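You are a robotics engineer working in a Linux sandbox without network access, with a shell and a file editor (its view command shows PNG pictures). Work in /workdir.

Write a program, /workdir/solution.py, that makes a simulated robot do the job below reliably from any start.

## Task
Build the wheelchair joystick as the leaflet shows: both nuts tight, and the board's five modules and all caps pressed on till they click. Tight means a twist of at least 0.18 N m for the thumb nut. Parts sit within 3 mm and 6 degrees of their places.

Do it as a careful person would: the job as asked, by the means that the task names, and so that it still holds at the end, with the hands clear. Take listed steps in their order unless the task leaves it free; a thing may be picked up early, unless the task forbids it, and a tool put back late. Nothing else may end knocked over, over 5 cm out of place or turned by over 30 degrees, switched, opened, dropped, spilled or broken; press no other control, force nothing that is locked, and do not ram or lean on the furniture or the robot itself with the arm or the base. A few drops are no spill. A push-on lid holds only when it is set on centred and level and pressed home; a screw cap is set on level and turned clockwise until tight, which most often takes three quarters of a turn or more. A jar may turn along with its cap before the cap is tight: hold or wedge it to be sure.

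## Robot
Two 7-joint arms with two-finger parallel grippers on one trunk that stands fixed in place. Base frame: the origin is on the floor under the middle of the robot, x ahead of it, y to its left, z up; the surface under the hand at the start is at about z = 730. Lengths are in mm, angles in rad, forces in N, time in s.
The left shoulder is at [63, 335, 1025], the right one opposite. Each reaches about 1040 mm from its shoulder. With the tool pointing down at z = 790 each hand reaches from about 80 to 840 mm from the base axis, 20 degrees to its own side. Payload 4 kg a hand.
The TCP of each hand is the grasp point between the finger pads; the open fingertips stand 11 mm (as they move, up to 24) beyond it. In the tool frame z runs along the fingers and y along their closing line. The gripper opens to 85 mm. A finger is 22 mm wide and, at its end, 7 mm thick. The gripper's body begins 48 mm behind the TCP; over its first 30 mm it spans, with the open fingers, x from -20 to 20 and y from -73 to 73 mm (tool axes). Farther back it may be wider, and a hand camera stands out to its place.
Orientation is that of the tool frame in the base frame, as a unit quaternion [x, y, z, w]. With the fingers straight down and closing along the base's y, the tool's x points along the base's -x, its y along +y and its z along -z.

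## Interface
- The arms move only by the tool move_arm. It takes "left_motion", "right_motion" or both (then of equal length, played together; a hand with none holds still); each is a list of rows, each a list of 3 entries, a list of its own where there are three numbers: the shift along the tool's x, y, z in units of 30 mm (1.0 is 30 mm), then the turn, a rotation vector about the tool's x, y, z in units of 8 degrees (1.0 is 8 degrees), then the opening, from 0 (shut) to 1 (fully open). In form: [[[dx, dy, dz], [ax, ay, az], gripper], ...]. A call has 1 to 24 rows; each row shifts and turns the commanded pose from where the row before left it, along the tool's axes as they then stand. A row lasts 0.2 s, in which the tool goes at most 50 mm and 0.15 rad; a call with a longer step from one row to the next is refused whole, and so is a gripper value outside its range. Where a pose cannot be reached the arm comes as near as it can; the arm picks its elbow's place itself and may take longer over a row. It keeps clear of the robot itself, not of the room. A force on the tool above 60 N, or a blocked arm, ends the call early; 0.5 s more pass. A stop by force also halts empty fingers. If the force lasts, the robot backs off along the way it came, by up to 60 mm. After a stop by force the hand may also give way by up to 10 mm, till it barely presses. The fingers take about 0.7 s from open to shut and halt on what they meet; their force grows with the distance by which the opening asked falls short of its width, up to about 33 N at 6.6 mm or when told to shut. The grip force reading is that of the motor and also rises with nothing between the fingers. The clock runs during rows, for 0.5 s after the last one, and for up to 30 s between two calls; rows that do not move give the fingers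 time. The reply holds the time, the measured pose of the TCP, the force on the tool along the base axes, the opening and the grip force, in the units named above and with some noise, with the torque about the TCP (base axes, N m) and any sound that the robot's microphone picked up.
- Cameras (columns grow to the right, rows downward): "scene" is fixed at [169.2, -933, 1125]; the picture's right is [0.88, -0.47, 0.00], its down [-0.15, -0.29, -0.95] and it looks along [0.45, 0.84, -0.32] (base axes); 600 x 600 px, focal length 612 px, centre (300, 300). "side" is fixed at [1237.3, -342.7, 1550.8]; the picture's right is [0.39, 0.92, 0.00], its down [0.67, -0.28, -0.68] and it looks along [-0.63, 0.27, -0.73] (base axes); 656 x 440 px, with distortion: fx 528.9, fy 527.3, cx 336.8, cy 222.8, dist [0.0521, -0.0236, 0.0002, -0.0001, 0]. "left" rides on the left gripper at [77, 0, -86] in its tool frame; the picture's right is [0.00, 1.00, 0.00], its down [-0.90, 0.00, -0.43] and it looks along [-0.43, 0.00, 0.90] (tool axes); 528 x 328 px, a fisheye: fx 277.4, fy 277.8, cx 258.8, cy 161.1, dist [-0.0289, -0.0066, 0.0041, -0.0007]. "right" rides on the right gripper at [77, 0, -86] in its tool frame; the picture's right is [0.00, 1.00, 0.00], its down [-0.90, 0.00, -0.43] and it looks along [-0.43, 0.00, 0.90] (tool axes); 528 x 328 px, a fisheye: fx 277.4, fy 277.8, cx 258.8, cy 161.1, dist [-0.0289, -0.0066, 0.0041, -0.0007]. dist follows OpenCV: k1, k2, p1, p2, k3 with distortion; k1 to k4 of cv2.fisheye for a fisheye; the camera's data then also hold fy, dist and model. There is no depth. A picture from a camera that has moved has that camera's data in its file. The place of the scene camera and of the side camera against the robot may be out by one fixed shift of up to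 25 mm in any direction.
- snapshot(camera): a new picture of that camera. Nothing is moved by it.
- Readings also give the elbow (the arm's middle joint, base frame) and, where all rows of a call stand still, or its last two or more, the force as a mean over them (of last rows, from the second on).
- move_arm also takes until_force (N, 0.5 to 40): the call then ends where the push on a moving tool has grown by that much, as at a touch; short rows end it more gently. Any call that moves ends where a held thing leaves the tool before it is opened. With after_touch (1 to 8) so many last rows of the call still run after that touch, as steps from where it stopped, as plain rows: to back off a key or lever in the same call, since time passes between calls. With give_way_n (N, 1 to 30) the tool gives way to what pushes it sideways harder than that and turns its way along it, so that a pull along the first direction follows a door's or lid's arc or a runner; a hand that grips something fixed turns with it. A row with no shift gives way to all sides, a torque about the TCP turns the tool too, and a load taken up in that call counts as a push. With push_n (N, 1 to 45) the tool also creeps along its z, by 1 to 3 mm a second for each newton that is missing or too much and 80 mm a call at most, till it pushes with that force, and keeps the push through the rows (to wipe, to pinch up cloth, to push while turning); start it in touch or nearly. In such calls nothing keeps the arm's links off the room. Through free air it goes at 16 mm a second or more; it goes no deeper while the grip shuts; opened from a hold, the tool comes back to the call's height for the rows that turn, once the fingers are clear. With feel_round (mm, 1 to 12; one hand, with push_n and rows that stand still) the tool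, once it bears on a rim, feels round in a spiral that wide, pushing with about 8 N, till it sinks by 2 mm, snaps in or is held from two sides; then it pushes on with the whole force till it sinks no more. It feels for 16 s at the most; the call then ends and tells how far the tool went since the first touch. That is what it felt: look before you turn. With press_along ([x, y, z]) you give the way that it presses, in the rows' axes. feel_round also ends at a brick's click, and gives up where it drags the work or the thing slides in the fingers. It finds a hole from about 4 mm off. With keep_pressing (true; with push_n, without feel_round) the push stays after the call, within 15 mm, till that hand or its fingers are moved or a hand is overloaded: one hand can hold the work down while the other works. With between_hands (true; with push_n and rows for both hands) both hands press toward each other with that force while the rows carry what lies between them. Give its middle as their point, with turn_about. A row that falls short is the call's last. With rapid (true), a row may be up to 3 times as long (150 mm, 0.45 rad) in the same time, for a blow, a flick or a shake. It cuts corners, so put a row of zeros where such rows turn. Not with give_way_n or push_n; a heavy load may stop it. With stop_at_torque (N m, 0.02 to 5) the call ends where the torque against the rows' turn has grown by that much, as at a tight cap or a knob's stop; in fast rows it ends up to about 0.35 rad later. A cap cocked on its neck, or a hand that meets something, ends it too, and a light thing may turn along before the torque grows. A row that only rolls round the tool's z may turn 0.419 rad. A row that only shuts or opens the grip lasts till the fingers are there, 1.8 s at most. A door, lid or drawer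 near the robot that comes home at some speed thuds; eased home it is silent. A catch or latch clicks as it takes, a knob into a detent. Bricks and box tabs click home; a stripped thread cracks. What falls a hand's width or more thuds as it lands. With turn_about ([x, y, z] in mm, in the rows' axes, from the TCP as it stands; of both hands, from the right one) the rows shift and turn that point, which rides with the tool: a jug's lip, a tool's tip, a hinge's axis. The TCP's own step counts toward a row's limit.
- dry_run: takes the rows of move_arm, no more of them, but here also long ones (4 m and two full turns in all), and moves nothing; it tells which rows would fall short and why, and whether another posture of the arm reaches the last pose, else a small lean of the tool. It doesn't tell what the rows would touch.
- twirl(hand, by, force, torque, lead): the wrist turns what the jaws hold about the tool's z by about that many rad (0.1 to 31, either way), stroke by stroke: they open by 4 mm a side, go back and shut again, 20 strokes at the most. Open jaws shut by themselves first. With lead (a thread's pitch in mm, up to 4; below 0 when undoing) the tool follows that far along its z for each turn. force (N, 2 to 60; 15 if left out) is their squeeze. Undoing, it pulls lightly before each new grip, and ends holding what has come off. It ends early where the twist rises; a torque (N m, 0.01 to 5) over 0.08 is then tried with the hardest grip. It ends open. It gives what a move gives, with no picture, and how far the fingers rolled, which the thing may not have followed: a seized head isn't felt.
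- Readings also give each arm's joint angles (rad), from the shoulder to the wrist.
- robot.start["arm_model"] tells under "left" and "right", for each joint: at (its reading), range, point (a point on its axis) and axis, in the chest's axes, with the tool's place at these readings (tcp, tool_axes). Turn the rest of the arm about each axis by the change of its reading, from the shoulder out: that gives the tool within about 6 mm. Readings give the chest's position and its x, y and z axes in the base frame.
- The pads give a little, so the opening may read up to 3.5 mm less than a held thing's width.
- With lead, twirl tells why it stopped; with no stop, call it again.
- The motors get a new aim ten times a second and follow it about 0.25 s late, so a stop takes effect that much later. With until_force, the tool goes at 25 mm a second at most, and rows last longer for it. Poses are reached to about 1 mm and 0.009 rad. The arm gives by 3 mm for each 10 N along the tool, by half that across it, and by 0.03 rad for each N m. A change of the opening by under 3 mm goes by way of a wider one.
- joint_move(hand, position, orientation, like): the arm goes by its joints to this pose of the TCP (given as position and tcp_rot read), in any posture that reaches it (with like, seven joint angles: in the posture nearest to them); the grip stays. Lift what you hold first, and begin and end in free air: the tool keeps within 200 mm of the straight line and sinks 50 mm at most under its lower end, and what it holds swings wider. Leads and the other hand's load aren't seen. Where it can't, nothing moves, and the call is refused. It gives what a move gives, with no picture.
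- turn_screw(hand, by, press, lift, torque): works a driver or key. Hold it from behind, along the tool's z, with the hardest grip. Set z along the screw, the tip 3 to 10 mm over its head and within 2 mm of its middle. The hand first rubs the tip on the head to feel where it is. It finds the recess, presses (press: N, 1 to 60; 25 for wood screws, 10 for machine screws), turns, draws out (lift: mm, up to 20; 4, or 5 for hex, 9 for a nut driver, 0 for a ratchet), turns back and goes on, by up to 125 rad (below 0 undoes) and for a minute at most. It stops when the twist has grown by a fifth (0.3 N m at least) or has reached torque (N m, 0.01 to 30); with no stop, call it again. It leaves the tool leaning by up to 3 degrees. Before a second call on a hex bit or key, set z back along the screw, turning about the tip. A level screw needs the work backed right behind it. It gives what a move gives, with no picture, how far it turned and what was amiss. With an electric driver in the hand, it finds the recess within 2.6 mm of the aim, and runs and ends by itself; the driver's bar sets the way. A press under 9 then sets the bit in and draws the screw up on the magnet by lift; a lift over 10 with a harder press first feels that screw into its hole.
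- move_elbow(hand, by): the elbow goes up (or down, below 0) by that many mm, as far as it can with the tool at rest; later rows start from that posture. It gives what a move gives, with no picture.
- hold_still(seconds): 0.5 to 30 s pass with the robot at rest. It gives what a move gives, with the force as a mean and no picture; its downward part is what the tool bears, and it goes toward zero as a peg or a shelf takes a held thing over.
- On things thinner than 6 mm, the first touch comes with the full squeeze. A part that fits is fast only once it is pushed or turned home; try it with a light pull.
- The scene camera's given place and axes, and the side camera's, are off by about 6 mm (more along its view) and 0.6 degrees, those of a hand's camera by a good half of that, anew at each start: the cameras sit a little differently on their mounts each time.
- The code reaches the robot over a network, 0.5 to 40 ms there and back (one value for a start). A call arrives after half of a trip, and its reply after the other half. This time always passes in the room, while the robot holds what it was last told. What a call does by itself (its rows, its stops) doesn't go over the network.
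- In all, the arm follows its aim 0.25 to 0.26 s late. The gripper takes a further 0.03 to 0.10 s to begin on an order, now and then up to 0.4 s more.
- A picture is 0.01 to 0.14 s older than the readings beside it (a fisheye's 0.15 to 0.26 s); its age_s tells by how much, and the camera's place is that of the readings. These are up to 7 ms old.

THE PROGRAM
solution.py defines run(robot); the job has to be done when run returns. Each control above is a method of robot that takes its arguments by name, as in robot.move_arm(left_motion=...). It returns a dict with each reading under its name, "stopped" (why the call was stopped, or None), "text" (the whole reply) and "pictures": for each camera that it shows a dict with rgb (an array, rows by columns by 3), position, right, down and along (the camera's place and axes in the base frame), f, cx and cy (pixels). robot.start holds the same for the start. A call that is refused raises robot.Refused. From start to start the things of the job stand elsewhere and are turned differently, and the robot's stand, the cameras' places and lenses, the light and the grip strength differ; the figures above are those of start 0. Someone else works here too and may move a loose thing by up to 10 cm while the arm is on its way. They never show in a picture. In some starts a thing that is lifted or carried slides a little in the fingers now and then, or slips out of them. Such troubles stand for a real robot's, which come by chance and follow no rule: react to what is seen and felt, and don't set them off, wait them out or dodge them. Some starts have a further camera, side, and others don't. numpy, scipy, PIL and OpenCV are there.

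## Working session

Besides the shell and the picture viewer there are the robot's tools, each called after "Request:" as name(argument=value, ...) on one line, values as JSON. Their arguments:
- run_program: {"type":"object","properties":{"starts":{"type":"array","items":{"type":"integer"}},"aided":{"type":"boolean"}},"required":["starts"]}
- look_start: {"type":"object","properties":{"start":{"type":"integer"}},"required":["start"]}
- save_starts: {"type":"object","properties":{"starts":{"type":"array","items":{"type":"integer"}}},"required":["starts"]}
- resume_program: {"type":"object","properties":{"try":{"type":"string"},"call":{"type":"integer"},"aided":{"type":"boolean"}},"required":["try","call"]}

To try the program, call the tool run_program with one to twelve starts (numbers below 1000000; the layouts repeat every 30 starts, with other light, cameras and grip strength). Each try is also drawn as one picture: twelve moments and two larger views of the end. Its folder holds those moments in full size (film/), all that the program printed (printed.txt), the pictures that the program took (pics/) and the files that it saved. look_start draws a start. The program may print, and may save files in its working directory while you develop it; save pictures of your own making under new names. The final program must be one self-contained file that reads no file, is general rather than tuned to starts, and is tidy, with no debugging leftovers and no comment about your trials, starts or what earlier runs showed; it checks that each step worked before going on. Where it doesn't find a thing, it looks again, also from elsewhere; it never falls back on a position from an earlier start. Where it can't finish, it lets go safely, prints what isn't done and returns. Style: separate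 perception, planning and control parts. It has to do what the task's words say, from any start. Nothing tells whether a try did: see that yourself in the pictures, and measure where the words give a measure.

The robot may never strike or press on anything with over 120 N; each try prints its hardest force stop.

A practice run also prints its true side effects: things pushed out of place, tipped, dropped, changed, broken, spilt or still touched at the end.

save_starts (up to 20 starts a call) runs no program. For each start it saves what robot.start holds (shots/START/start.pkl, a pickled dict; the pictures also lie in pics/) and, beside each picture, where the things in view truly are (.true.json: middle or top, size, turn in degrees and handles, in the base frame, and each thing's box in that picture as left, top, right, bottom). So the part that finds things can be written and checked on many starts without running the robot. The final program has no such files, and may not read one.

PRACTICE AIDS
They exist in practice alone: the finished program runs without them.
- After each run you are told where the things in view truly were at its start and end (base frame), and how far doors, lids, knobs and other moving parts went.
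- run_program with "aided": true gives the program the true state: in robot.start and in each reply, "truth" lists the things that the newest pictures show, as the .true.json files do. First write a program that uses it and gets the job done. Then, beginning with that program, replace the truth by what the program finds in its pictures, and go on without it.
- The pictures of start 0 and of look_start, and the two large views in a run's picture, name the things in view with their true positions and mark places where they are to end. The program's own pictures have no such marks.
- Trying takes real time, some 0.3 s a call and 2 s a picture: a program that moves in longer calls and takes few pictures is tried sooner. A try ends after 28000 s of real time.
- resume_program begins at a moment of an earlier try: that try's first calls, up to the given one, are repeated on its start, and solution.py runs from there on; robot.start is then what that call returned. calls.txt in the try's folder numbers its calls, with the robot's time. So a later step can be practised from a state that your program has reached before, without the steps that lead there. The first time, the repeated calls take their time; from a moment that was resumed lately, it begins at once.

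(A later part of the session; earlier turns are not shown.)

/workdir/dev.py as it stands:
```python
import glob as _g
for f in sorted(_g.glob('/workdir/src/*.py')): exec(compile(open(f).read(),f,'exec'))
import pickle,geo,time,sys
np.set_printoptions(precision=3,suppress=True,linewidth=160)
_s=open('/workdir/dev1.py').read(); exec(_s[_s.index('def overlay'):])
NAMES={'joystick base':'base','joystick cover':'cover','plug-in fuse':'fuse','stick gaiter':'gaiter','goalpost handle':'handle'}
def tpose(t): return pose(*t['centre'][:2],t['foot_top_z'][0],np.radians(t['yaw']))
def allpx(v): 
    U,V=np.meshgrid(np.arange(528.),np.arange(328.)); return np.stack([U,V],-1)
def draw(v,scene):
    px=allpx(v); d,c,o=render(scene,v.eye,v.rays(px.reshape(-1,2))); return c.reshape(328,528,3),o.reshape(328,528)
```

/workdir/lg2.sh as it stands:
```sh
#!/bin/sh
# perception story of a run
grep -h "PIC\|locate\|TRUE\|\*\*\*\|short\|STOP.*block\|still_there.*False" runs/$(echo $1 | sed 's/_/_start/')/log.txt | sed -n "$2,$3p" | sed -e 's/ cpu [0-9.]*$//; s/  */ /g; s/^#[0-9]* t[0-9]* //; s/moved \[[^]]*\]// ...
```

```bash
cd /workdir && ./lg2.sh 018_77 1 400 | cut -c1-330 | sed -n 12,80p; grep -n "review \[.\+\]" runs/018_start77/log.txt | cut -c1-200
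```

```text
10 survey.look 
11 survey.look 
12 pick.look locate base [677.9 -177.8 730] yaw 9.4 lean 0   | 
13 pick.look 
14 pick.look locate stick unit [517.2 -65.7 730] yaw 1.5 lean 0   | 
15 pick.look 
16 fit.seat.aim.look locate base [610.3 -178.8 730] yaw -20.9 lean 0   | 
17 fit.look locate base [610.3 -178.8 730] yaw -20.9 lean 0   | *** Fitted the stick unit. | 
18 pick.look locate centring cone [678.2 306.4 730] yaw 0 lean 0   | 
19 pick.look 
20 pick.look locate centring cone [588.4 -39.9 730] yaw 0 lean 0   | 
21 pick.look 
22 fit.seat.aim.look locate base [610.5 -179 730] yaw -20.9 lean 0   | 
23 fit.look locate base [610.2 -179 730] yaw -20.8 lean 0   | *** Fitted the centring cone. | 
24 pick.look locate circuit board [637.5 153.1 744] yaw -97.7 lean 0   | 
25 pick.look 
26 pick.look locate circuit board [630.4 -21.2 730] yaw -7.6 lean 0   | 
27 pick.look *** Setback: the circuit board slipped out of the fingers. | 
28 seek.look_round.look 
29 pick.look locate circuit board [600.1 -241.8 744] yaw -33.5 lean 0   | 
30 pick.look *** Setback: the fingers did not shut on the circuit board. | 
31 pick.look locate circuit board [603.3 -237.6 730] yaw -25.2 lean 0   | 
32 pick.look 
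33 pick.look locate circuit board [710.3 -60.1 730] yaw 94.7 lean 0   | 
34 pick.look 
35 fit.seat.aim.look locate base [610.2 -178.8 730] yaw -20.9 lean 0   | 
36 fit.look locate base [611.1 -178.8 730] yaw -20.5 lean 0   | *** Fitted the circuit board. | 
37 pick.look locate buzzer [482 258 730] yaw -0 lean 0   | 
38 pick.look 
39 pick.look locate buzzer [608.6 -40.2 730] yaw -0 lean 0   | 
40 pick.look 
41 fit.seat.aim.look locate base [611 -178.7 730] yaw -20.7 lean 0   | 
42 fit.look locate base [610.7 -178.6 730] yaw -20.7 lean 0   | *** Fitted the buzzer. | 
43 pick.look locate fuse [642.1 -88.9 730] yaw 174.7 lean 0   | 
44 pick.look 
45 fit.seat.aim.look locate base [610.7 -179 730] yaw -20.8 lean 0   | 
46 fit.look locate base [610.8 -179.1 730] yaw -21 lean 0   | *** Fitted the fuse. | 
47 pick.look locate radio module [627.3 45.7 730] yaw 83 lean 0   | 
48 pick.look 
49 fit.seat.aim.look locate base [610.9 -179.1 730] yaw -21 lean 0   | 
50 fit.look locate base [610.6 -178.9 730] yaw -21.1 lean 0   | *** Fitted the radio module. | 
51 pick.look locate display [485.5 135.9 730] yaw 63.5 lean 0   | 
52 pick.look 
53 fit.seat.aim.look locate base [610.5 -179.1 730] yaw -21 lean 0   | 
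54 fit.look locate base [611.1 -179.5 730] yaw -21 lean 0   | *** Fitted the display. | 
55 pick.look locate relay [548.4 160.5 730] yaw 139.6 lean 0   | 
56 pick.look 
57 fit.seat.aim.look locate base [611.5 -178.8 730] yaw -21.6 lean 0   | 
58 fit.look locate base [611.2 -179.6 730] yaw -21.1 lean 0   | *** Fitted the relay. | 
59 pick.look locate cover [751.1 150 730] yaw -96.5 lean 0   | *** Setback: the cover has to be reached in another way. | 
60 pick.look locate cover [751.2 149.3 730] yaw -96.7 lean 0   | *** Setback: the cover has to be reached in another way. | 
61 pick.look locate cover [751.1 150.1 730] yaw -96.6 lean 0   | *** Setback: the cover has to be reached in another way. | 
62 pick.look locate cover [750.7 149.6 730] yaw -96.5 lean 0   | 
63 pick.look 
64 pick.look locate cover [629.2 -40 730] yaw -36.7 lean 0   | 
65 pick.look 
66 fit.seat.aim.look locate base [611.2 -179.2 730] yaw -21.1 lean 0   | 
67 fit.look locate base [611.6 -178.2 730] yaw -20.9 lean 0   | *** Fitted the cover. | 
68 pick.look locate first thumb nut [538.3 -375.2 730] yaw -0 lean 0   | 
69 pick.look 
70 fit.seat.aim.look locate base [611.3 -178.5 730] yaw -20.7 lean 0   | 
71 fit.look locate base [611.9 -177.8 730] yaw -21 lean 0   | *** Fitted the first thumb nut. | 
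72 pick.look locate second thumb nut [626.9 -356.2 730] yaw -0 lean 0   | 
73 pick.look 
74 fit.seat.aim.look locate base [612.1 -178 730] yaw -20.6 lean 0   | 
75 fit.look locate base [609.3 -176.5 730] yaw -21.9 lean 0   | *** Fitted the second thumb nut. | 
76 pick.look locate blue cap [663.1 -441.3 730] yaw 0 lean 0   | 
77 pick.look 
78 fit.seat.aim.look locate base [609.3 -176.2 730] yaw -22.2 lean 0   | 
268:   > review ['board rest'] cpu 1.2
```

```bash
cd /workdir && cat src/50_plan.py
```

```text
# ======================================================================================
# Planning: reach, clearance, grasps, free places and routes
# ======================================================================================

SIDES = {"left": 1, "right": -1}
DOWNWARD = np.diag([-1.0, 1.0, -1.0, 1.0])
LOOK_BACK = 60.0                    # how far behind a grasp the hand stands to look at the part
WORK_PLACE = np.array([480.0, 0.0])  # where both arms reach well
QUARTER_TURNS = [(-0.55, math.pi / 2), (0.98, -math.pi / 2)]     # the tool's pitch at the grasp, and its change
NO_WAY = math.inf


def tool_pose(position, yaw, tilt=(0, 0, 0)):
    """The tool pointing down, at yaw 0 with its camera towards the robot, then tilted."""
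    return rigid(position, tilt) @ pose(yaw=yaw) @ DOWNWARD


def tool_angles(T):
    axis = np.array([T[1, 2], -T[0, 2], 0.0])
    tilt = unit(axis) * math.atan2(np.linalg.norm(axis), -T[2, 2])
    return yaw_of(rigid(turn=-tilt) @ T @ DOWNWARD), tilt


def backed(T, distance):
    return T @ pose(z=-distance)


def parking(hand):
    return tool_pose((400, 520 * SIDES[hand], 980), 2.2 * SIDES[hand])


def wrist_of(hand, T):
    """Where the wrist is, seen from the shoulder."""
    return T[:3, 3] - 310 * T[:3, 2] - (63, 335 * SIDES[hand], 1025)


def bearing_of(hand, T):
    return math.atan2(*wrist_of(hand, T)[1::-1])


def roll_of(hand, T):
    """The turn of the tool against the arm, which must stay between 0 and a full turn."""
    return (tool_angles(T)[0] - bearing_of(hand, T)) % (2 * math.pi)


def strain(hand, T):
    """How awkward a pose of the tool is for an arm: 0 at ease, NO_WAY out of reach."""
    reach, across = np.linalg.norm(wrist_of(hand, T)), -SIDES[hand] * T[1, 3]
    if not 265 < reach < 712 or across > 300:
        return NO_WAY
    roll = abs(wrap(roll_of(hand, T)))
    if roll < (2.4 if T[2, 0] > 0.75 else 0.25):
        return NO_WAY
    return max(0, reach - 650) / 60 + max(0, 330 - reach) / 40 + max(0, across - 100) / 100 + 4 * max(0, 0.7 - roll)


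def hand_bodies(opening, load=()):
    """The shapes that move with the tool, with their poses in its frame."""
    return [(hand_shape(round(opening)), np.eye(4)), (wrist_shape(), np.eye(4)), *load]


def clearance(bodies, T, obstacles, most):
    """How near the bodies come to the obstacles with the tool at T, up to most."""
    for (body, local), (shape, at) in itertools.product(bodies, obstacles):
        most = gap(shape, at, body, T @ local, most)
        if most <= 0:
            break
    return most


def cleared(bodies, T, obstacles, margin, direction=UP):
    """T, moved along direction till the bodies are clear of the obstacles by margin."""
    while (room := clearance(bodies, T, obstacles, margin)) < margin:
        T = shifted(T, direction * max(3, margin - room))
    return T


def working_cost(hand, T, width, obstacles, back):
    """The cost of working at T and as far as back behind it, and an opening that has room there."""
    cost = max(strain(hand, T), strain(hand, backed(T, back)))
    if cost == NO_WAY:
        return NO_WAY, width
    options, shut = [], clearance(hand_bodies(width), T, obstacles, 3)
    if shut < 1:
        return NO_WAY, width
    for spare, narrowness in ((14, 0), (9, 0.7), (5, 1.5)):
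        room = clearance(hand_bodies(width + spare), T, obstacles, 8)
        options.append((narrowness + 8 / room - 1 if room > 1 else NO_WAY, width + spare))
        if room > 5:
            break
    crowding, opening = min(options)
    return cost + crowding + 3 / shut - 1, opening


@dataclass
class Stop:
    """A pose of the tool at which a part is gripped or let go, with the opening of the fingers there."""
    cost: float
    tool: np.ndarray
    opening: float
    place: np.ndarray               # the pose of the part there


@dataclass
class Transfer:
    """A way to move a part: to its seat if there is no spot, else to that spot on the table."""
    part: Part
    hand: str
    pick: Stop
    hold: np.ndarray                # the part in the tool frame
    width: float
    spot: Stop = None


def holds_of(part, floor, pitch=0.0, to_seat=True):
    """The ways to hold an upright part that stands at that height: its pose in the tool frame, width and cost."""
    sine = math.sin(pitch)
    usable = [grip for grip in part.grips if floor + grip.height > TABLE and not (grip.y and to_seat)]
    for (rank, grip), flip in itertools.product(enumerate(usable), (0, math.pi)):
        if flip and not (part.period or grip.x):
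            continue
        tips = pose(grip.x, grip.y, grip.height + 11 * abs(sine), grip.yaw + flip) @ pose(-11 * sine * math.cos(pitch))
        yield inverse(backed(tips @ rigid(turn=(0, pitch, 0)) @ DOWNWARD, finger_tip(grip.width))), grip.width, 2 * rank


def stops_at(hand, poses, hold, width, obstacles, back):
    """The usable stops for a part at any of the poses, the cheapest first."""
    stops = []
    for T in poses:
        cost, opening = working_cost(hand, T @ inverse(hold), width, obstacles, back)
        if cost < NO_WAY:
            stops.append(Stop(cost, T @ inverse(hold), opening, T))
    return sorted(stops, key=lambda stop: stop.cost)


def seat_stops(scene, hand, part, hold, width):
    """The stops at the seat of a part, from which it can also be lifted clear of the assembly."""
    seat = scene.base.pose @ part.seat
    over_stick = abs(part.seat[0, 3] - STICK_X) < part.shape.high[0]
    back = max(LOOK_BACK, over_stick * (scene.base.shape.high[2] + 16 - part.seat[2, 3]))
    return stops_at(hand, part.equivalents(seat), hold, width, scene.shapes(part), back)


def cheapest_pair(hand, picks, places):
    """The cost of the best pick and place, counting the turn of the wrist between them, and the pick."""
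    rolls = [[roll_of(hand, stop.tool) for stop in stops] for stops in (picks, places)]
    return min(((pick.cost + place.cost + 0.15 * abs(a - b), pick) for pick, a in zip(picks, rolls[0])
                for place, b in zip(places, rolls[1])), key=lambda pair: pair[0], default=(NO_WAY, None))


def plan_transfer(scene, part, active):
    """How to take a part to its seat, or else what to move first so that this can be done; None if nothing helps."""
    if not seats_in_reach(scene.base.pose, 705):
        return plan_base_move(scene)
    if lean_of(part.pose) > 0.3:
        return plan_righting(scene, part) or plan_clearing(scene, part)
    obstacles = scene.shapes(part)

    @lru_cache
    def seatings(floor):
        return [(hand, hold, width, cost, places) for hand in HANDS for hold, width, cost in holds_of(part, floor)
                if (places := seat_stops(scene, hand, part, hold, width))]

    def direct(T):
        options = []
        for hand, hold, width, extra, places in seatings(T[2, 3]):
            picks = stops_at(hand, part.equivalents(T), hold, width, obstacles, LOOK_BACK)
            cost, pick = cheapest_pair(hand, picks, places)
            options.append((cost + extra + 0.5 * (hand != active), Transfer(part, hand, pick, hold, width)))
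        return min(options, key=lambda option: option[0], default=(NO_WAY, None))

    cost, transfer = direct(part.pose)
    if cost < NO_WAY:
        return transfer
    if not seatings(TABLE):
        return plan_base_move(scene)
    least = min(extra + places[0].cost for *_, extra, places in seatings(TABLE))
    ferry = plan_ferry(scene, part, (scene.base.pose @ part.seat)[:2, 3], lambda T: direct(T)[0] < least + 2)
    return ferry or plan_clearing(scene, part)


def seats_in_reach(T, limit):
    """Whether, with the base at T, each of its ends is within the reach of an arm."""
    return all(any(290 < np.linalg.norm(wrist_of(hand, tool_pose(apply(T, (x, 0, z)), 0))) < limit for hand in HANDS)
               for x, z in ((STUD_X, 140), (-STUD_X, 140), (STICK_X, 170), (0, 160)))


def plan_base_move(scene):
    here = scene.base.pose[:2, 3]
    return plan_ferry(scene, scene.base, WORK_PLACE, lambda T: seats_in_reach(T, 685) and math.dist(T[:2, 3], here) > 15)


def plan_clearing(scene, part):
    """How to take a neighbour out of the way that leaves the hand no room at a part."""
    def apart(other, T):
        return gap(other.shape, T, part.shape, part.pose, 70)

    others = [other for other in scene.loose() if other is not part and other.pose is not None]
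    for other in sorted(others, key=lambda other: apart(other, other.pose)):
        if apart(other, other.pose) < 60 and lean_of(other.pose) < 0.3:
            if transfer := plan_ferry(scene, other, other.pose[:2, 3], lambda T: apart(other, T) >= 70):
                return transfer
    return None


def plan_ferry(scene, part, goal, suits):
    """How to take a part to a free spot near goal that suits; the tool is pitched or rolled if need be."""
    obstacles, transfers = scene.shapes(part), []
    for pitch, roll in itertools.product((0, 0.27, -0.27, 0.52, 0.79), (0, 0.13, -0.13)):
        if transfers and transfers[0].pick.cost < 2 * abs(pitch) + 20 * abs(roll):
            continue
        for hand, (hold, width, extra) in itertools.product(HANDS, holds_of(part, TABLE, pitch, False)):
            tips = pose(z=finger_tip(width))
            rolled = pose(z=abs(roll) * width / 2) @ tips @ rigid(turn=(roll, 0, 0)) @ inverse(tips) @ hold
            for pick in stops_at(hand, part.equivalents(part.pose), rolled, width, obstacles, LOOK_BACK)[:1]:
                pick.cost += extra + 2 * abs(pitch) + 20 * abs(roll)
                transfers.append(Transfer(part, hand, pick, hold, width))
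        transfers.sort(key=lambda transfer: transfer.pick.cost)
    for transfer in transfers[:4]:
        transfer.spot = plan_spot(scene, part, transfer.hand, transfer.hold, transfer.width,
                                  shifted(part.pose, UP * (TABLE - part.pose[2, 3])), goal, suits)
        if transfer.spot:
            return transfer
    return None


def turning_holds(part, T, pitch, turn):
    """Ways to hold a fallen part at T with the tool at that pitch, and to turn it about the fingers' closing line.

    Gives the part's pose in the tool frame, its width, and its pose when it lies on the table again.
    """
    middle, widths = apply(T, part.shape.middle), {grip.yaw: grip.width for grip in part.grips}
    for same, (yaw, width), flip in itertools.product(part.equivalents(T), widths.items(), (0, math.pi)):
        closing = (same @ pose(yaw=yaw + flip))[:3, 1]
        after = part.resting(rigid(turn=turn * closing) @ T)
        if abs(closing[2]) > 0.1 or (turn and after[2, 2] < T[2, 2] + 0.5):
            continue
        tips = pose(*middle, math.atan2(-closing[0], closing[1])) @ rigid(turn=(0, pitch, 0)) @ DOWNWARD @ pose(z=6)
        for lying in (np.eye(4), after @ inverse(T)):
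            lowest = apply(lying @ tips, [(-11, 0, 0), (11, 0, 0)])[:, 2].min()
            tips = shifted(tips, lying[2, :3] * max(0, TABLE + 2 - lowest))
        yield inverse(backed(tips, finger_tip(width))) @ T, width, shifted(after, [*T[:2, 3], 0])


def plan_righting(scene, part):
    """How to turn a fallen part a quarter nearer to upright, or else to lay it where that can be done."""
    obstacles = scene.shapes(part)

    def picks(T, ways):
        options = [(pick.cost + abs(pitch), Transfer(part, hand, pick, hold, width), after)
                   for pitch, turn in ways for hold, width, after in turning_holds(part, T, pitch, turn)
                   for hand in HANDS for pick in stops_at(hand, [T], hold, width, obstacles, LOOK_BACK)]
        return sorted(options, key=lambda option: option[0])

    def suits(T):
        return any(cost < 1.5 for cost, *_ in picks(T, QUARTER_TURNS[:1]))

    for ways, test in ((QUARTER_TURNS, lambda T: True), ([(0, 0), (0.35, 0)], suits)):
        for _, transfer, after in picks(part.pose, ways)[:3]:
            transfer.spot = plan_spot(scene, part, transfer.hand, transfer.hold, transfer.width, after, WORK_PLACE, test)
            if transfer.spot:
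                return transfer
    return None


def plan_spot(scene, part, hand, hold, width, start, goal, suits=lambda T: True):
    """A stop at which the hand can set a part down on free table, lying as at start, on its way to goal."""
    obstacles, (x, y) = scene.shapes(part), np.mgrid[250:900:20, -600:600:20].reshape(2, -1)
    order = np.argsort(np.hypot(x - start[0, 3], y - start[1, 3]) + 1.3 * np.hypot(x - goal[0], y - goal[1]))
    yaws = math.pi / 6 * np.array([0, 1, -1, 2, -2, 3, -3, 4, -4, 5, -5, 6])
    load, stance = [(part.shape, hold)], shifted(start, [*-start[:2, 3], 0])
    for bodies, margin, dearest in ((load + hand_bodies(width), 25, 1.5), (load, 14, 5)):
        for i, yaw in itertools.product(order, yaws):
            T = pose(x[i], y[i], 0, yaw) @ stance
            tool = T @ inverse(hold)
            if any(cv2.pointPolygonTest(scene.area, corner[:2], False) < 0 for corner in apply(T, part.shape.corners)):
                continue
            if strain(hand, tool) < dearest and clearance(bodies, tool, obstacles, margin) >= margin:
                cost, opening = working_cost(hand, tool, width, obstacles, LOOK_BACK)
                if cost < dearest and suits(T):
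                    return Stop(cost, tool, opening, T)
    return None


def plan_vantages(scene, hand, point, distance, bodies):
    """Poses from which the camera of a hand sees the point from about that far, the easiest first."""
    obstacles, options = scene.shapes(), []
    for pitch, yaw in itertools.product((0, 0.35, 0.7), np.arange(0, 6.28, math.pi / 6)):
        T = backed(pose(*point[:2], TABLE, yaw) @ rigid(turn=(0, pitch, 0)) @ DOWNWARD, distance)
        if strain(hand, T) < NO_WAY and clearance(bodies, T, obstacles, 20) >= 20:
            options.append((strain(hand, T) + 2 * pitch, T))
    return sorted(options, key=lambda option: option[0])


def plan_seat_view(scene, hand, part, tool, bodies):
    """A pose near the seat from which the camera sees it past the held part."""
    half_x, half_y = np.abs(apply(bodies[-1][1], part.shape.corners)).max(0)[:2]
    shifts = [(0, side * (half_y + 50 + 0.35 * half_x)) for side in (1, -1)]
    options = []
    for penalty, (dx, dy) in zip((1, 1, 0, 2), shifts + [(-half_x - 18, 0), (0, 0)] * int(half_x < 40)):
        T = cleared(bodies, backed(tool, 25) @ pose(dx, dy), scene.shapes(), 24)
        T[2, 3] = max(T[2, 3], TABLE + 3 * half_x ** 0.8)
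        options.append((penalty + min(strain(hand, T), 10), T))
    return min(options, key=lambda option: option[0])[1]


def plan_stroke(scene, hand, tool, opening):
    """The longest turn of the tool about the upright through its TCP that has room: its first pose and its size."""
    step, bodies, obstacles = 0.1, hand_bodies(opening), scene.shapes()
    bearing = bearing_of(hand, tool)
    poses = [tool_pose(tool[:3, 3], bearing + roll) for roll in np.arange(5.4, 0.85, -step)]
    runs, count = ndimage.label([clearance(bodies, T, obstacles, 4) >= 4 for T in poses])
    longest = max((np.flatnonzero(runs == run + 1) for run in range(count)), key=len, default=[0])[:34]
    return poses[longest[0]], step * (len(longest) - 1)


def sweep(hand, start, roll, goal, step):
    """Poses one row apart on the straight way to goal; the tool turns the way that its wrist allows."""
    (yaw0, tilt0), (yaw1, tilt1) = tool_angles(start), tool_angles(goal)
    about = roll_of(hand, goal) - roll + bearing_of(hand, goal) - bearing_of(hand, start)
    turn = about + wrap(yaw1 - yaw0 - about)
    shift = goal[:3, 3] - start[:3, 3]
    count = math.ceil(max(1, np.linalg.norm(shift) / step, (abs(turn) + np.linalg.norm(tilt1 - tilt0)) / 0.14))
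    return [tool_pose(start[:3, 3] + share * shift, yaw0 + share * turn, tilt0 + share * (tilt1 - tilt0))
            for share in np.linspace(0, 1, count + 1)]


def plan_route(scene, hand, start, roll, goal, bodies, margin=16):
    """Poses that lead to goal clear of everything; a load is carried as low as that allows."""
    loaded, obstacles, routes = len(bodies) > 2, scene.shapes() + scene.hideouts(), []
    line = sweep(hand, start, roll, goal, 30 if loaded else 42)
    far = math.dist(start[:2, 3], goal[:2, 3]) > 60
    for bow in (0, 90, 180, -70, 270):
        path, needed = [], []
        for share, T in zip(np.linspace(0, 1, len(line)), line):
            T = shifted(T, (-bow * math.sin(math.pi * share), 0, 0))
            lowest = min(apply(T @ local, body.corners)[:, 2].min() for body, local in bodies)
            lift = TABLE + (25 if loaded else 100 * far) - lowest
            T = cleared(bodies, shifted(T, UP * (lift if loaded and far else max(lift, 0))), obstacles, margin)
            path.append(T)
            needed.append(T[2, 3])
        needed = ndimage.maximum_filter1d(needed, 3)
        heights = np.minimum(np.maximum.accumulate(needed), np.maximum.accumulate(needed[::-1])[::-1])
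        path = [shifted(T, UP * (z - T[2, 3])) for T, z in zip(path, heights)]
        reaches = np.array([np.linalg.norm(wrist_of(hand, T)) for T in path])
        excess = max(0, heights.max() - max(start[2, 3], goal[2, 3], TABLE + 170))
        cost = abs(bow) + 3 * excess + 40 * (max(0, reaches.max() - 720) + max(0, 255 - reaches.min()))
        routes.append((cost, path + [goal]))
        if cost < abs(bow) + 60 or not far:
            break
    return min(routes, key=lambda route: route[0])[1]


def spread_out(hand, vantages, count, roll):
    """So many easy vantages whose rolls lie well apart, in the order that suits a wrist at roll."""
    chosen = []
    for _ in range(min(count, len(vantages))):
        def merit(vantage):
            apart = min((abs(wrap(roll_of(hand, vantage[1]) - roll_of(hand, T))) for T in chosen), default=0)
            return 2 * min(apart, 5 / count) - vantage[0] - 0.1 * abs(roll_of(hand, vantage[1]) - roll)
        chosen.append(max(vantages, key=merit)[1])
    return sorted(chosen, key=lambda T: abs(roll_of(hand, T) - roll))


def plan_calibration(scene, hand, things, bodies):
    """Three vantages round the place, within easy reach, that has the most to show."""
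    def interest(point):
        near = sum(math.sqrt(thing.shape.radius) * math.exp(-(math.dist(thing.pose[:2, 3], point) / 110) ** 2)
                   for thing in things)
        return near / (1 + 3 * strain(hand, tool_pose((*point, TABLE + 150), math.pi)))
    point = max(itertools.product(range(380, 640, 30), range(-450, 451, 30)), key=interest)
    vantages = spread_out(hand, plan_vantages(scene, hand, point, 150, bodies), 3, math.pi - SIDES[hand] * 1.5)
    aside = [cleared(bodies, T @ pose(*shift), scene.shapes(), 20) for T, shift in zip(vantages, ((0, 55), (45, 0), (0, -55)))]
    return [T if strain(hand, T) < NO_WAY else centred for T, centred in zip(aside, vantages)]
```

```bash
cd /workdir && cat src/60_control.py src/00_head.py
```

```text
# ======================================================================================
# Control: the arms
# ======================================================================================

EASY_POSTURES = {"left": [-0.3, 0.25, 0.25, 1.8, -0.1, 1.1, 1.55], "right": [-0.8, 0.35, -0.4, 1.8, 0.1, 1.15, 1.3]}


class Setback(Exception):
    """A step did not work out; it can be tried again."""


@dataclass
class Load:
    part: Part
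    hold: np.ndarray                # the part in the tool frame
    width: float
    place: np.ndarray               # a pose in which it could lie on the table
    askew: bool = False             # it has shifted in a way that is not known


class Arm:
    """One arm with its gripper and camera. Moves start from the measured pose, so errors do not add up."""

    def __init__(self, robot, hand, readings):
        self.robot, self.hand, self.readings = robot, hand, readings
        self.mount, self.opening, self.load, self.sounds = Mount(), 85.0, None, []
        self.fell_short, self.strength = False, 0.0

    def reading(self, name):
        return np.array(self.readings[f"{self.hand}_{name}"], float)

    @property
    def pose(self):
        return rigid(self.reading("position"), Rotation.from_quat(self.reading("tcp_rot")).as_rotvec())

    @property
    def width(self):
        return float(self.reading("gripper_width"))

    @property
    def roll(self):
        return math.pi - SIDES[self.hand] * self.reading("joint angles")[6]

    @property
    def cramped(self):
        """Whether the arm has run into its limits, or its wrist has folded over and will do so."""
        return self.fell_short or (self.reading("joint angles")[5] < 0 and not self.load)

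    @property
    def carried(self):
        return [(self.load.part.shape, self.load.hold)] if self.load else []

    @property
    def bodies(self):
        return hand_bodies(min(85, max(self.width, self.opening)), self.carried)

    def row(self, shift=(0, 0, 0), turn=(0, 0, 0)):
        return [[float(v) / 30 for v in shift], [math.degrees(v) / 8 for v in turn], min(1.0, self.opening / 85)]

    def rows(self, poses, step):
        rows, here = [], self.pose
        for T in poses:
            start, way = here, inverse(here) @ T
            count = math.ceil(max(1, np.linalg.norm(way[:3, 3]) / step, np.linalg.norm(turn_of(way)) / 0.145))
            for share in np.arange(1, count + 1) / count:
                there = start @ rigid(way[:3, 3] * share, turn_of(way) * share)
                way_on, here = inverse(here) @ there, there
                rows.append(self.row(way_on[:3, 3], turn_of(way_on)))
        return rows

    def note(self, reply):
        """Takes in the reply to a move; tells why that was stopped, if it was."""
        self.readings.update(reply)
        self.strength = max(self.strength, float(self.reading("grip_force")))
        self.sounds += [sound for line in reply["text"].splitlines() if line.startswith("heard:")
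                        for sound in ("snap", "pop", "crack") if sound in line]
        if self.load:
            self.check_load(reply["stopped"] or "")
        return reply["stopped"]

    def play(self, rows, **options):
        """Plays rows and tells whether they were stopped."""
        return any(self.note(self.robot.move_arm(**{f"{self.hand}_motion": rows[first:first + 24]}, **options))
                   for first in range(0, len(rows), 24))

    def check_load(self, stopped):
        load = self.load
        if self.width < 2 or "left the tool" in stopped:
            self.load, load.part.last_place = None, self.pose[:3, 3]
            raise Setback(f"the {load.part.name} slipped out of the fingers")
        if abs(self.width - load.width) > 1.8 and not load.askew:
            load.askew = True
            raise Setback(f"the {load.part.name} shifted in the fingers")

    def move(self, poses, step=48, rest=0):
        """Goes through the poses in free air and rests for so many rows."""
        if self.play(self.rows(poses, step) + [self.row()] * rest):
            raise Setback(f"the {self.hand} arm was stopped on its way")
        error = inverse(poses[-1]) @ self.pose
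        if np.linalg.norm(error[:3, 3]) > 20 or np.linalg.norm(turn_of(error)) > 0.08:
            self.fell_short = True
            raise Setback(f"the {self.hand} arm fell short")

    def unwind(self, T):
        """Rises to the height of T, goes there, and takes up an easy posture."""
        risen = shifted(self.pose, UP * max(0, T[2, 3] - self.pose[2, 3]))
        self.play(self.rows([risen, shifted(risen, T[:3, 3] - risen[:3, 3])], 40))
        self.fell_short = False
        self.note(self.robot.joint_move(hand=self.hand, position=T[:3, 3].tolist(), like=EASY_POSTURES[self.hand],
                                        orientation=Rotation.from_matrix(T[:3, :3]).as_quat().tolist()))

    def settle(self, T, within=0.45):
        """Comes to rest at T as exactly as the arm allows."""
        for _ in range(2):
            error = inverse(T) @ self.pose
            if np.linalg.norm(error[:2, 3]) < within and abs(error[2, 3]) < 2 and np.linalg.norm(turn_of(error)) < 0.005:
                return
            self.move([T], 20, rest=2)
        if np.linalg.norm(self.pose[:3, 3] - T[:3, 3]) > 3:
            raise Setback(f"the {self.hand} arm fell short")

    def advance(self, T, step, force):
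        """Goes towards T till the push on the tool has grown by force; tells whether it did."""
        return self.play(self.rows([T], step), until_force=force)

    def feel_in(self):
        """Lets a held part that bears on a rim find its way in."""
        self.play([self.row()] * 2, push_n=8, feel_round=5)

    def wiggle_in(self):
        """Frees a held part that binds, by small turns under a light push."""
        self.play([self.row(turn=(0, 0, turn)) for turn in (0.02, -0.02, -0.02, 0.02) * 3] + [self.row()], push_n=8)

    def set_opening(self, opening, rest=1):
        self.opening = opening
        self.play([self.row()] * rest)

    def let_go(self, opening):
        self.load = None
        self.set_opening(opening, 2)

    def turn(self, angle, opening, rest=0, **options):
        """Sets the opening, then rolls about the tool's axis; tells whether that was stopped."""
        wait, self.opening = opening != self.opening, opening
        count = math.ceil(abs(angle) / 0.41)
        rows = [self.row()] * wait + [self.row(turn=(0, 0, angle / count))] * count + [self.row()] * rest
        return self.play(rows, **options)

    def meets_twist(self, torque, angle):
        """Tries to turn what is between the open fingers on by angle; tells whether it resisted with that torque."""
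        stopped = self.note(self.robot.twirl(hand=self.hand, by=angle, force=60, torque=torque, lead=THREAD_PITCH))
        return "rose to the torque" in (stopped or "")

    def look(self):
        picture = self.robot.snapshot(camera=self.hand)["pictures"][self.hand]
        return View(picture, self.reading("position"), min(85.0, self.width), self.mount, self.carried)
"""Builds the wheelchair joystick of the leaflet with two arms and their hand cameras.

The file has five parts: the shapes of the things, perception (finds and measures them in
pictures), planning (grasps, free places, routes), control (moves the arms) and the job.
Lengths are in mm, angles in rad, forces in N. A pose is a 4 x 4 matrix in the base frame.
"""
import itertools
import math
from dataclasses import dataclass, field, replace
from functools import cached_property, lru_cache

import cv2
import numpy as np
from scipy import ndimage
from scipy.optimize import linear_sum_assignment
from scipy.spatial.transform import Rotation

TABLE = 730.0
HANDS = ("left", "right")
UP = np.array([0.0, 0.0, 1.0])


# ======================================================================================
# Geometry
# ======================================================================================

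def wrap(angle, period=2 * math.pi):
    return (angle + period / 2) % period - period / 2


def pose(x=0.0, y=0.0, z=0.0, yaw=0.0):
    c, s = math.cos(yaw), math.sin(yaw)
    return np.array([[c, -s, 0, x], [s, c, 0, y], [0, 0, 1, z], [0, 0, 0, 1.0]])


def rigid(shift=(0, 0, 0), turn=(0, 0, 0)):
    """The pose with this shift and this rotation vector."""
    T = np.eye(4)
    T[:3, :3] = cv2.Rodrigues(np.asarray(turn, float))[0]
    T[:3, 3] = shift
    return T


def inverse(T):
    out = np.eye(4)
    out[:3, :3] = T[:3, :3].T
    out[:3, 3] = -T[:3, :3].T @ T[:3, 3]
    return out


def apply(T, points):
    return np.asarray(points, float) @ T[:3, :3].T + T[:3, 3]


def shifted(T, shift):
    out = T.copy()
    out[:3, 3] += shift
    return out


def turn_of(T):
    return Rotation.from_matrix(T[:3, :3]).as_rotvec()


def yaw_of(T):
    return math.atan2(T[1, 0], T[0, 0])


def lean_of(T):
    return math.acos(min(1.0, max(-1.0, T[2, 2])))


def unit(v):
    return v / (np.linalg.norm(v, axis=-1, keepdims=True) + 1e-12)
```

```bash
cd /workdir && export OMP_NUM_THREADS=1 OPENBLAS_NUM_THREADS=1; python3 rv.py 018_77:28,29,30,31 018_78:57,58,59,60,61; grep -n "plan_transfer cover\|Setback" runs/018_start77/log.txt | cut -c1-160; ./lg2.sh 018_78 1 400 | cut -c1-260 | grep -n -i "cover\|Setback"; grep -n "plan_transfer cover" runs/018_start78/log.txt | cut -c1-160
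```

```text
166:*** Setback: the circuit board slipped out of the fingers.
187:*** Setback: the fingers did not shut on the circuit board.
416:   > plan_transfer cover right cost 2.9 open 74.0 ferry to [620 -32] cpu 1.4
422:   > plan_transfer cover left cost 1.6 open 74.0 ferry to [633 -40] cpu 0.6
423:*** Setback: the cover has to be reached in another way.
426:   > plan_transfer cover left cost 1.6 open 74.0 ferry to [633 -40] cpu 0.7
433:   > plan_transfer cover right cost 2.9 open 74.0 ferry to [620 -32] cpu 1.5
434:*** Setback: the cover has to be reached in another way.
437:   > plan_transfer cover right cost 2.9 open 74.0 ferry to [620 -32] cpu 1.4
444:   > plan_transfer cover left cost 1.6 open 74.0 ferry to [632 -42] cpu 0.9
445:*** Setback: the cover has to be reached in another way.
448:   > plan_transfer cover left cost 1.6 open 74.0 ferry to [632 -42] cpu 0.8
455:   > plan_transfer cover left cost 1.6 open 74.0 ferry to [632 -42] cpu 1.0
467:   > plan_transfer cover right cost 0.0 open 74.0  cpu 0.1
473:   > plan_transfer cover right cost 0.0 open 74.0  cpu 0.0
58:56 pick.look locate cover [808.8 304.3 730] yaw 70.4 lean 0   | 
59:57 pick.look *** Setback: the fingers did not shut on the cover. | 
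60:58 pick.look locate cover [808.3 304.4 730] yaw 70.5 lean 0   | 
61:59 pick.look *** Setback: the fingers did not shut on the cover. | 
62:60 pick.look locate cover [806.1 305.2 730] yaw 70.4 lean 0   | 
64:62 pick.look locate cover [649.6 21.8 730] yaw -20.3 lean 0   | 
67:65 fit.look locate base [671.1 -178.8 730] yaw 86.3 lean 0   | *** Fitted the cover. | 
391:   > plan_transfer cover left cost 3.6 open 74.0 ferry to [655 18] cpu 1.0
398:   > plan_transfer cover left cost 3.6 open 74.0 ferry to [655 18] cpu 1.0
408:   > plan_transfer cover left cost 3.6 open 74.0 ferry to [655 18] cpu 1.1
414:   > plan_transfer cover left cost 3.6 open 74.0 ferry to [655 18] cpu 1.0
424:   > plan_transfer cover left cost 3.6 open 74.0 ferry to [655 18] cpu 0.9
430:   > plan_transfer cover left cost 2.6 open 74.0 ferry to [647 21] cpu 1.7
442:   > plan_transfer cover right cost 0.8 open 74.0  cpu 0.0
451:   > plan_transfer cover right cost 0.8 open 74.0  cpu 0.0
```

View /workdir/tmp/a.png

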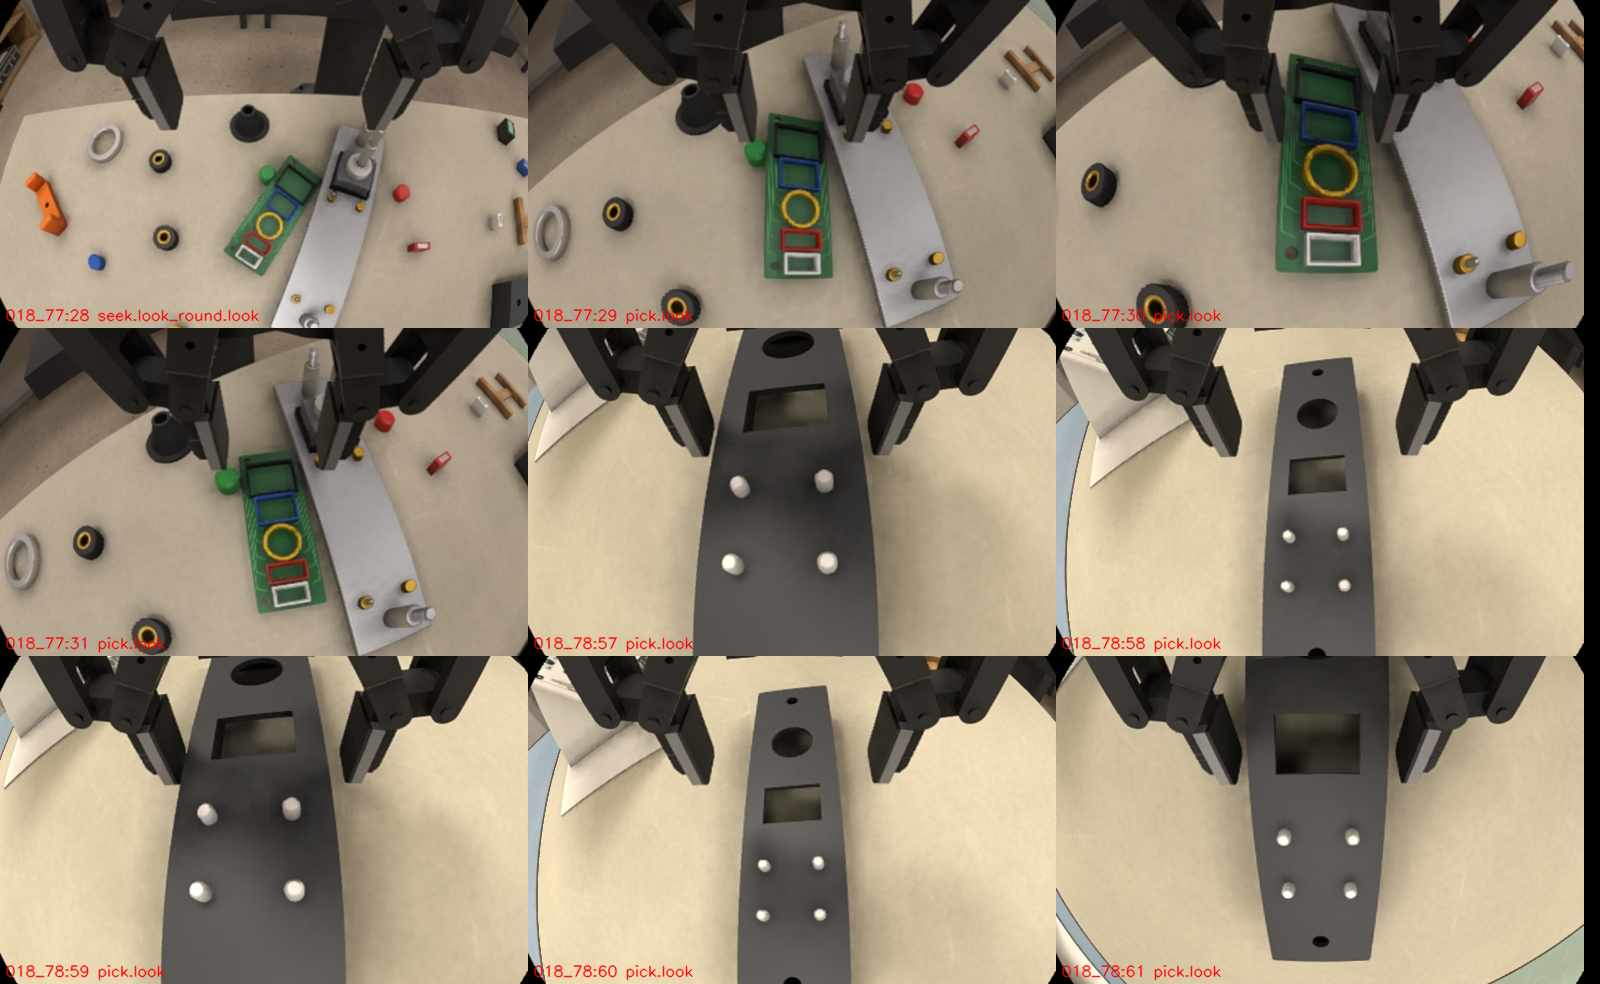

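```bash
cd /workdir && sed -n 398,440p runs/018_start78/log.txt | cut -c1-220; echo; n=$(grep -n "arm was stopped" runs/018_start62/log.txt | head -1 | cut -d: -f1); sed -n $((n-32)),$((n+22))p runs/018_start62/log.txt | cut -c1-240
```

```text
   > plan_transfer cover left cost 3.6 open 74.0 ferry to [655 18] cpu 1.0
#282 t574 l pick.travel.move.<genexpr> r6  p[805.9 310.2 784.6] e[0.0 -0.5 0.1] y-1.92 w73.6 F[-0.1 -0.2 -0.7] Tz0.00  
#283 t575 l pick.advance.<genexpr> r3 until_force=4 p[808.0 309.9 772.5] e[0.7 -0.3 -0.1] y-1.92 w73.6 F[-0.2 -0.1 -0.1] Tz-0.01  
#284 t576 l pick.move.<genexpr> r4  p[808.4 309.3 769.3] e[0.7 -0.7 -0.4] y-1.91 w73.6 F[0.0 0.1 -0.1] Tz-0.01  
#285 t576 PIC 57 left pick.look
   > still_there cover True score 0.98 off [0.2 0.0] cpu 0.2
#286 t578 l pick.set_opening.<genexpr> r2  p[808.3 309.3 769.5] e[0.6 -0.7 -0.2] y-1.91 w61.9 F[0.1 -0.1 0.2] Tz0.00  
*** Setback: the fingers did not shut on the cover.
#287 t579 l recover.set_opening.<genexpr> r1  p[808.2 309.2 769.5] e[0.5 -0.8 -0.2] y-1.91 w70.5 F[-0.2 0.2 -0.0] Tz0.03  
#288 t581 l recover.withdraw.move.<genexpr> r5  p[804.6 311.4 798.5] e[0.1 0.7 -0.7] y-1.91 w70.5 F[-0.1 0.0 0.2] Tz-0.02  
   > plan_transfer cover left cost 3.6 open 74.0 ferry to [655 18] cpu 1.1
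#289 t583 l pick.travel.move.<genexpr> r2  p[804.7 311.1 829.2] e[0.1 -0.3 0.1] y-1.91 w70.5 F[-0.1 -0.4 0.2] Tz0.01  
#290 t584 l pick.travel.move.<genexpr> r5  p[799.8 312.5 829.2] e[-0.6 -0.1 0.1] y-1.92 w74.4 F[-0.2 -0.1 0.0] Tz0.01  
#291 t584 PIC 58 left pick.look
   > locate cover [808.3 304.4 730.0] yaw 70.5 lean 0.0 moved [-0.5 0.1]  cpu 0.2
   > review [] cpu 0.0
   > plan_transfer cover left cost 3.6 open 74.0 ferry to [655 18] cpu 1.0
#292 t588 l pick.travel.move.<genexpr> r6  p[805.3 310.0 785.7] e[-0.0 -0.8 1.2] y-1.92 w74.4 F[0.1 0.2 -0.1] Tz-0.06  
#293 t589 l pick.advance.<genexpr> r3 until_force=4 p[807.8 310.8 772.7] e[1.0 0.6 0.1] y-1.91 w74.4 F[0.4 -0.9 -0.6] Tz-0.02  
#294 t590 l pick.move.<genexpr> r4  p[806.1 310.0 769.1] e[-1.0 -0.1 -0.6] y-1.91 w74.4 F[-0.1 -0.2 0.2] Tz-0.01  
#295 t590 PIC 59 left pick.look
   > still_there cover True score 0.98 off [0.0 0.2] cpu 0.2
#296 t592 l pick.set_opening.<genexpr> r2  p[806.1 309.9 769.5] e[-1.0 -0.2 -0.2] y-1.91 w61.6 F[0.2 0.2 0.2] Tz-0.06  
*** Setback: the fingers did not shut on the cover.
#297 t592 l recover.set_opening.<genexpr> r1  p[806.1 309.9 769.5] e[-1.0 -0.2 -0.2] y-1.91 w70.0 F[-0.2 -0.1 0.1] Tz-0.03  
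#298 t594 l recover.withdraw.move.<genexpr> r5  p[802.9 311.7 798.1] e[0.3 0.6 -1.2] y-1.91 w70.0 F[0.1 -0.2 0.1] Tz-0.02  
   > plan_transfer cover left cost 3.6 open 74.0 ferry to [655 18] cpu 0.9
#299 t596 l pick.travel.move.<genexpr> r2  p[803.2 311.9 828.3] e[0.3 0.2 -0.8] y-1.91 w70.0 F[-0.6 0.3 0.6] Tz-0.01  
#300 t598 l pick.travel.move.<genexpr> r5  p[799.4 311.9 829.4] e[-0.4 -0.8 0.3] y-1.92 w74.1 F[0.2 0.2 -0.1] Tz0.02  
#301 t598 PIC 60 left pick.look
   > locate cover [806.1 305.2 730.0] yaw 70.4 lean 0.0 moved [-2.2 0.8]  cpu 0.2
   > review [] cpu 0.0
   > plan_transfer cover left cost 2.6 open 74.0 ferry to [647 21] cpu 1.7
#302 t602 l pick.travel.move.<genexpr> r10  p[798.7 283.1 790.8] e[0.8 0.8 1.5] y-1.91 w74.1 F[0.1 0.1 -0.4] Tz-0.04  
#303 t604 l pick.advance.<genexpr> r6 until_force=4 p[803.5 300.5 770.0] e[-0.8 0.1 -0.3] y-1.91 w74.1 F[0.5 -0.8 -0.3] Tz0.01  
#304 t605 l pick.move.<genexpr> r4  p[804.8 302.1 768.4] e[-0.3 -0.3 0.3] y-1.91 w74.1 F[0.1 0.2 -0.3] Tz0.01  
#305 t605 PIC 61 left pick.look
   > still_there cover True score 0.97 off [0.1 0.8] cpu 0.2
#306 t607 l pick.set_opening.<genexpr> r2  p[804.8 302.0 768.5] e[-0.3 -0.4 0.4] y-1.91 w59.7 F[0.1 -0.2 0.1] Tz0.06  
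#307 t608 l pick.move.<genexpr> r2  p[805.3 301.7 789.2] e[0.5 -0.3 -1.3] y-1.91 w59.7 F[0.2 -0.4 -0.3] Tz0.01  
#308 t613 l set_down.travel.move.<genexpr> r24  p[645.6 21.4 798.0] e[-1.6 0.4 -0.1] y2.79 w59.7 F[0.1 -0.2 -1.4] Tz0.00  
#309 t616 l set_down.advance.<genexpr> r13 until_force=3 p[647.2 22.5 768.6] e[-0.0 1.5 8.5] y2.80 w59.7 F[0.6 0.7 1.0] Tz-0.01 STOP stopped in row 13 (left hand): the force on the tool changed by as much as was asked; t
#310 t617 l set_down.let_go.set_opening.<genexpr> r2  p[646.5 22.2 768.3] e[-0.7 1.2 8.2] y2.80 w74.8 F[-0.1 0.0 -0.3] Tz0.01  

   > locate cover [655.9 146.1 730.0] yaw -84.3 lean 0.0 moved [0.2 0.2]  cpu 0.3
   > review [] cpu 0.0
   > plan_transfer cover left cost 0.0 open 74.0 ferry to [586 57] cpu 2.1
#271 t555 l pick.travel.move.<genexpr> r5  p[656.8 140.7 786.4] e[0.4 -0.5 -0.5] y-1.47 w74.1 F[-0.1 -0.1 -0.8] Tz0.02  
#272 t556 l pick.advance.<genexpr> r4 until_force=4 p[655.6 140.8 768.5] e[-0.8 -0.4 -0.4] y-1.47 w74.1 F[-0.7 -0.5 -0.1] Tz-0.01  
#273 t557 l pick.move.<genexpr> r4  p[656.9 141.3 766.4] e[0.5 0.1 0.5] y-1.46 w74.1 F[-0.0 0.0 -0.1] Tz-0.02  
#274 t557 PIC 55 left pick.look
   > still_there cover True score 0.98 off [-0.0 0.2] cpu 0.2
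#275 t559 l pick.set_opening.<genexpr> r2  p[657.3 141.5 766.5] e[0.9 0.3 0.6] y-1.46 w60.0 F[0.1 -0.0 0.3] Tz0.02  
#276 t560 l pick.move.<genexpr> r2  p[656.1 142.2 787.6] e[-1.2 0.7 -0.9] y-1.46 w60.0 F[-0.2 0.1 -0.8] Tz0.03  
#277 t563 l set_down.travel.move.<genexpr> r14  p[585.9 56.2 795.7] e[-0.0 -0.9 -0.2] y-2.52 w60.0 F[-0.2 0.0 -1.0] Tz-0.01  
#278 t566 l set_down.advance.<genexpr> r13 until_force=3 p[584.9 57.0 766.6] e[-1.0 -0.1 8.7] y-2.52 w60.0 F[-0.4 -0.2 0.2] Tz0.06 STOP stopped in row 13 (left hand): the force on the tool changed by as much as was asked; the commanded pose
#279 t567 l set_down.let_go.set_opening.<genexpr> r2  p[585.7 57.4 766.7] e[-0.2 0.3 8.8] y-2.52 w74.3 F[-0.1 -0.1 -0.1] Tz-0.01  
#280 t569 l set_down.withdraw.move.<genexpr> r6  p[585.7 56.4 826.5] e[-0.2 -0.9 -0.2] y-2.52 w74.3 F[-0.5 0.3 0.4] Tz0.02  
   > plan_transfer cover right cost 0.2 open 74.0  cpu 0.0
#281 t573 l pick.use.park.travel.move.<genexpr> r15  p[398.3 520.8 978.8] e[-1.7 0.8 -1.2] y2.20 w74.3 F[0.8 0.3 0.3] Tz0.00  
#282 t574 r pick.travel.move.<genexpr> r1  p[400.5 -516.9 980.1] e[-0.1 -0.1 0.2] y-2.20 w38.1 F[0.0 0.1 0.1] Tz0.01  
#283 t578 r pick.travel.move.<genexpr> r19  p[586.2 55.2 825.2] e[0.3 -1.9 -0.7] y-2.52 w74.0 F[0.2 0.1 -0.3] Tz-0.01  
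#284 t578 PIC 56 right pick.look
   > locate cover [589.6 59.5 730.0] yaw -144.4 lean 0.0 moved [-0.4 -0.5]  cpu 0.3
   > review [] cpu 0.1
   > plan_transfer cover right cost 0.2 open 74.0  cpu 0.0
#285 t580 r pick.travel.move.<genexpr> r5  p[584.6 60.6 786.8] e[-0.9 4.0 -0.1] y-2.52 w74.0 F[0.3 0.0 -1.1] Tz-0.02  
#286 t581 r pick.advance.<genexpr> r4 until_force=4 p[585.5 55.1 769.4] e[-0.0 -1.5 0.5] y-2.52 w74.0 F[-0.1 -0.2 -0.3] Tz0.01  
#287 t583 r pick.move.<genexpr> r4  p[585.6 56.0 765.6] e[0.1 -0.6 -0.3] y-2.52 w74.0 F[0.4 0.2 -0.1] Tz0.01  
#288 t583 PIC 57 right pick.look
   > still_there cover True score 0.95 off [0.1 -0.4] cpu 0.3
#289 t584 r pick.set_opening.<genexpr> r2  p[585.8 56.2 765.8] e[0.3 -0.4 -0.1] y-2.52 w60.2 F[0.0 0.1 0.2] Tz-0.09  
#290 t586 r pick.move.<genexpr> r3  p[586.3 55.7 791.7] e[0.5 -0.5 3.9] y-2.52 w0.0 F[-0.6 -0.1 6.2] Tz0.01  
*** Setback: the cover slipped out of the fingers.
#291 t587 r recover.set_opening.<genexpr> r1  p[586.3 55.6 791.7] e[0.5 -0.6 3.9] y-2.52 w0.0 F[0.0 -0.3 6.4] Tz0.01  
#292 t588 r recover.withdraw.move.<genexpr> r5  p[586.5 55.7 803.1] y-2.52 w0.0 F[-0.4 1.3 1.8] Tz-0.01 STOP stopped in row 3 (right hand): the held thing left the tool; the commanded pose is now the measured one 
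*** Setback: the right arm was stopped on its way.
#293 t588 r recover.set_opening.<genexpr> r1  p[585.4 54.7 800.8] y-2.52 w0.0 F[0.1 0.1 0.2] Tz0.00  
#294 t590 r recover.withdraw.move.<genexpr> r5  p[584.6 54.1 830.7] e[-0.9 -0.6 -0.1] y-2.52 w0.0 F[0.3 -0.3 0.1] Tz-0.02  
#295 t591 r seek.look_round.travel.move.<genexpr> r2  p[584.8 54.3 861.3] e[0.2 0.2 0.8] y-2.52 w0.0 F[0.3 0.5 0.6] Tz0.00  
#296 t593 r seek.look_round.travel.move.<genexpr> r7  p[586.6 56.5 920.1] e[0.3 0.8 0.1] y-2.62 w85.4 F[-0.1 0.2 0.0] Tz0.05  
#297 t593 PIC 58 right seek.look_round.look
   > search 
        cover [581.5 75.3 730.0] yaw -149.4 lean 0.0  cpu 4.7
   > plan_transfer cover right cost 0.3 open 74.0  cpu 0.0
#298 t598 r pick.travel.move.<genexpr> r1  p[586.6 56.5 920.2] e[0.0 0.0 0.1] y-2.62 w85.4 F[-0.1 0.1 0.1] Tz0.00  
#299 t600 r pick.travel.move.<genexpr> r7  p[575.6 73.1 825.2] e[-1.6 0.3 -0.7] y-2.61 w74.5 F[0.2 0.1 -0.5] Tz0.02  
#300 t600 PIC 59 right pick.look
   > locate cover [580.6 74.1 730.0] yaw -149.8 lean 0.0 moved [-0.9 -1.2]  cpu 0.3
   > review [] cpu 0.1
   > plan_transfer cover right cost 0.2 open 74.0  cpu 0.0
#301 t602 r pick.travel.move.<genexpr> r5  p[578.0 71.9 789.2] e[1.7 0.3 2.3] y-2.61 w74.5 F[0.3 0.2 -0.4] Tz0.01  
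#302 t604 r pick.advance.<genexpr> r5 until_force=4 p[577.1 70.3 767.4] e[0.8 -1.3 -1.5] y-2.62 w74.5 F[-0.1 0.0 0.6] Tz0.01  
#303 t605 r pick.move.<genexpr> r4  p[576.0 71.4 766.1] e[-0.3 -0.2 0.2] y-2.61 w74.5 F[-0.1 -0.2 0.2] Tz0.02  
#304 t605 PIC 60 right pick.look
   > still_there cover True score 0.95 off [-0.4 0.1] cpu 0.3
#305 t607 r pick.set_opening.<genexpr> r2  p[576.1 71.6 766.3] e[-0.2 -0.0 0.4] y-2.61 w60.2 F[0.0 -0.2 0.1] Tz0.01  
#306 t608 r pick.move.<genexpr> r3  p[576.5 72.2 787.0] e[0.4 0.6 -1.3] y-2.61 w60.2 F[0.0 0.3 -0.9] Tz0.00  
#307 t612 r fit.seat.aim.travel.move.<genexpr> r15  p[525.1 -118.9 871.4] e[-1.2 -1.6 -1.6] y-1.63 w60.2 F[-0.2 -0.2 -0.8] Tz0.04  
```

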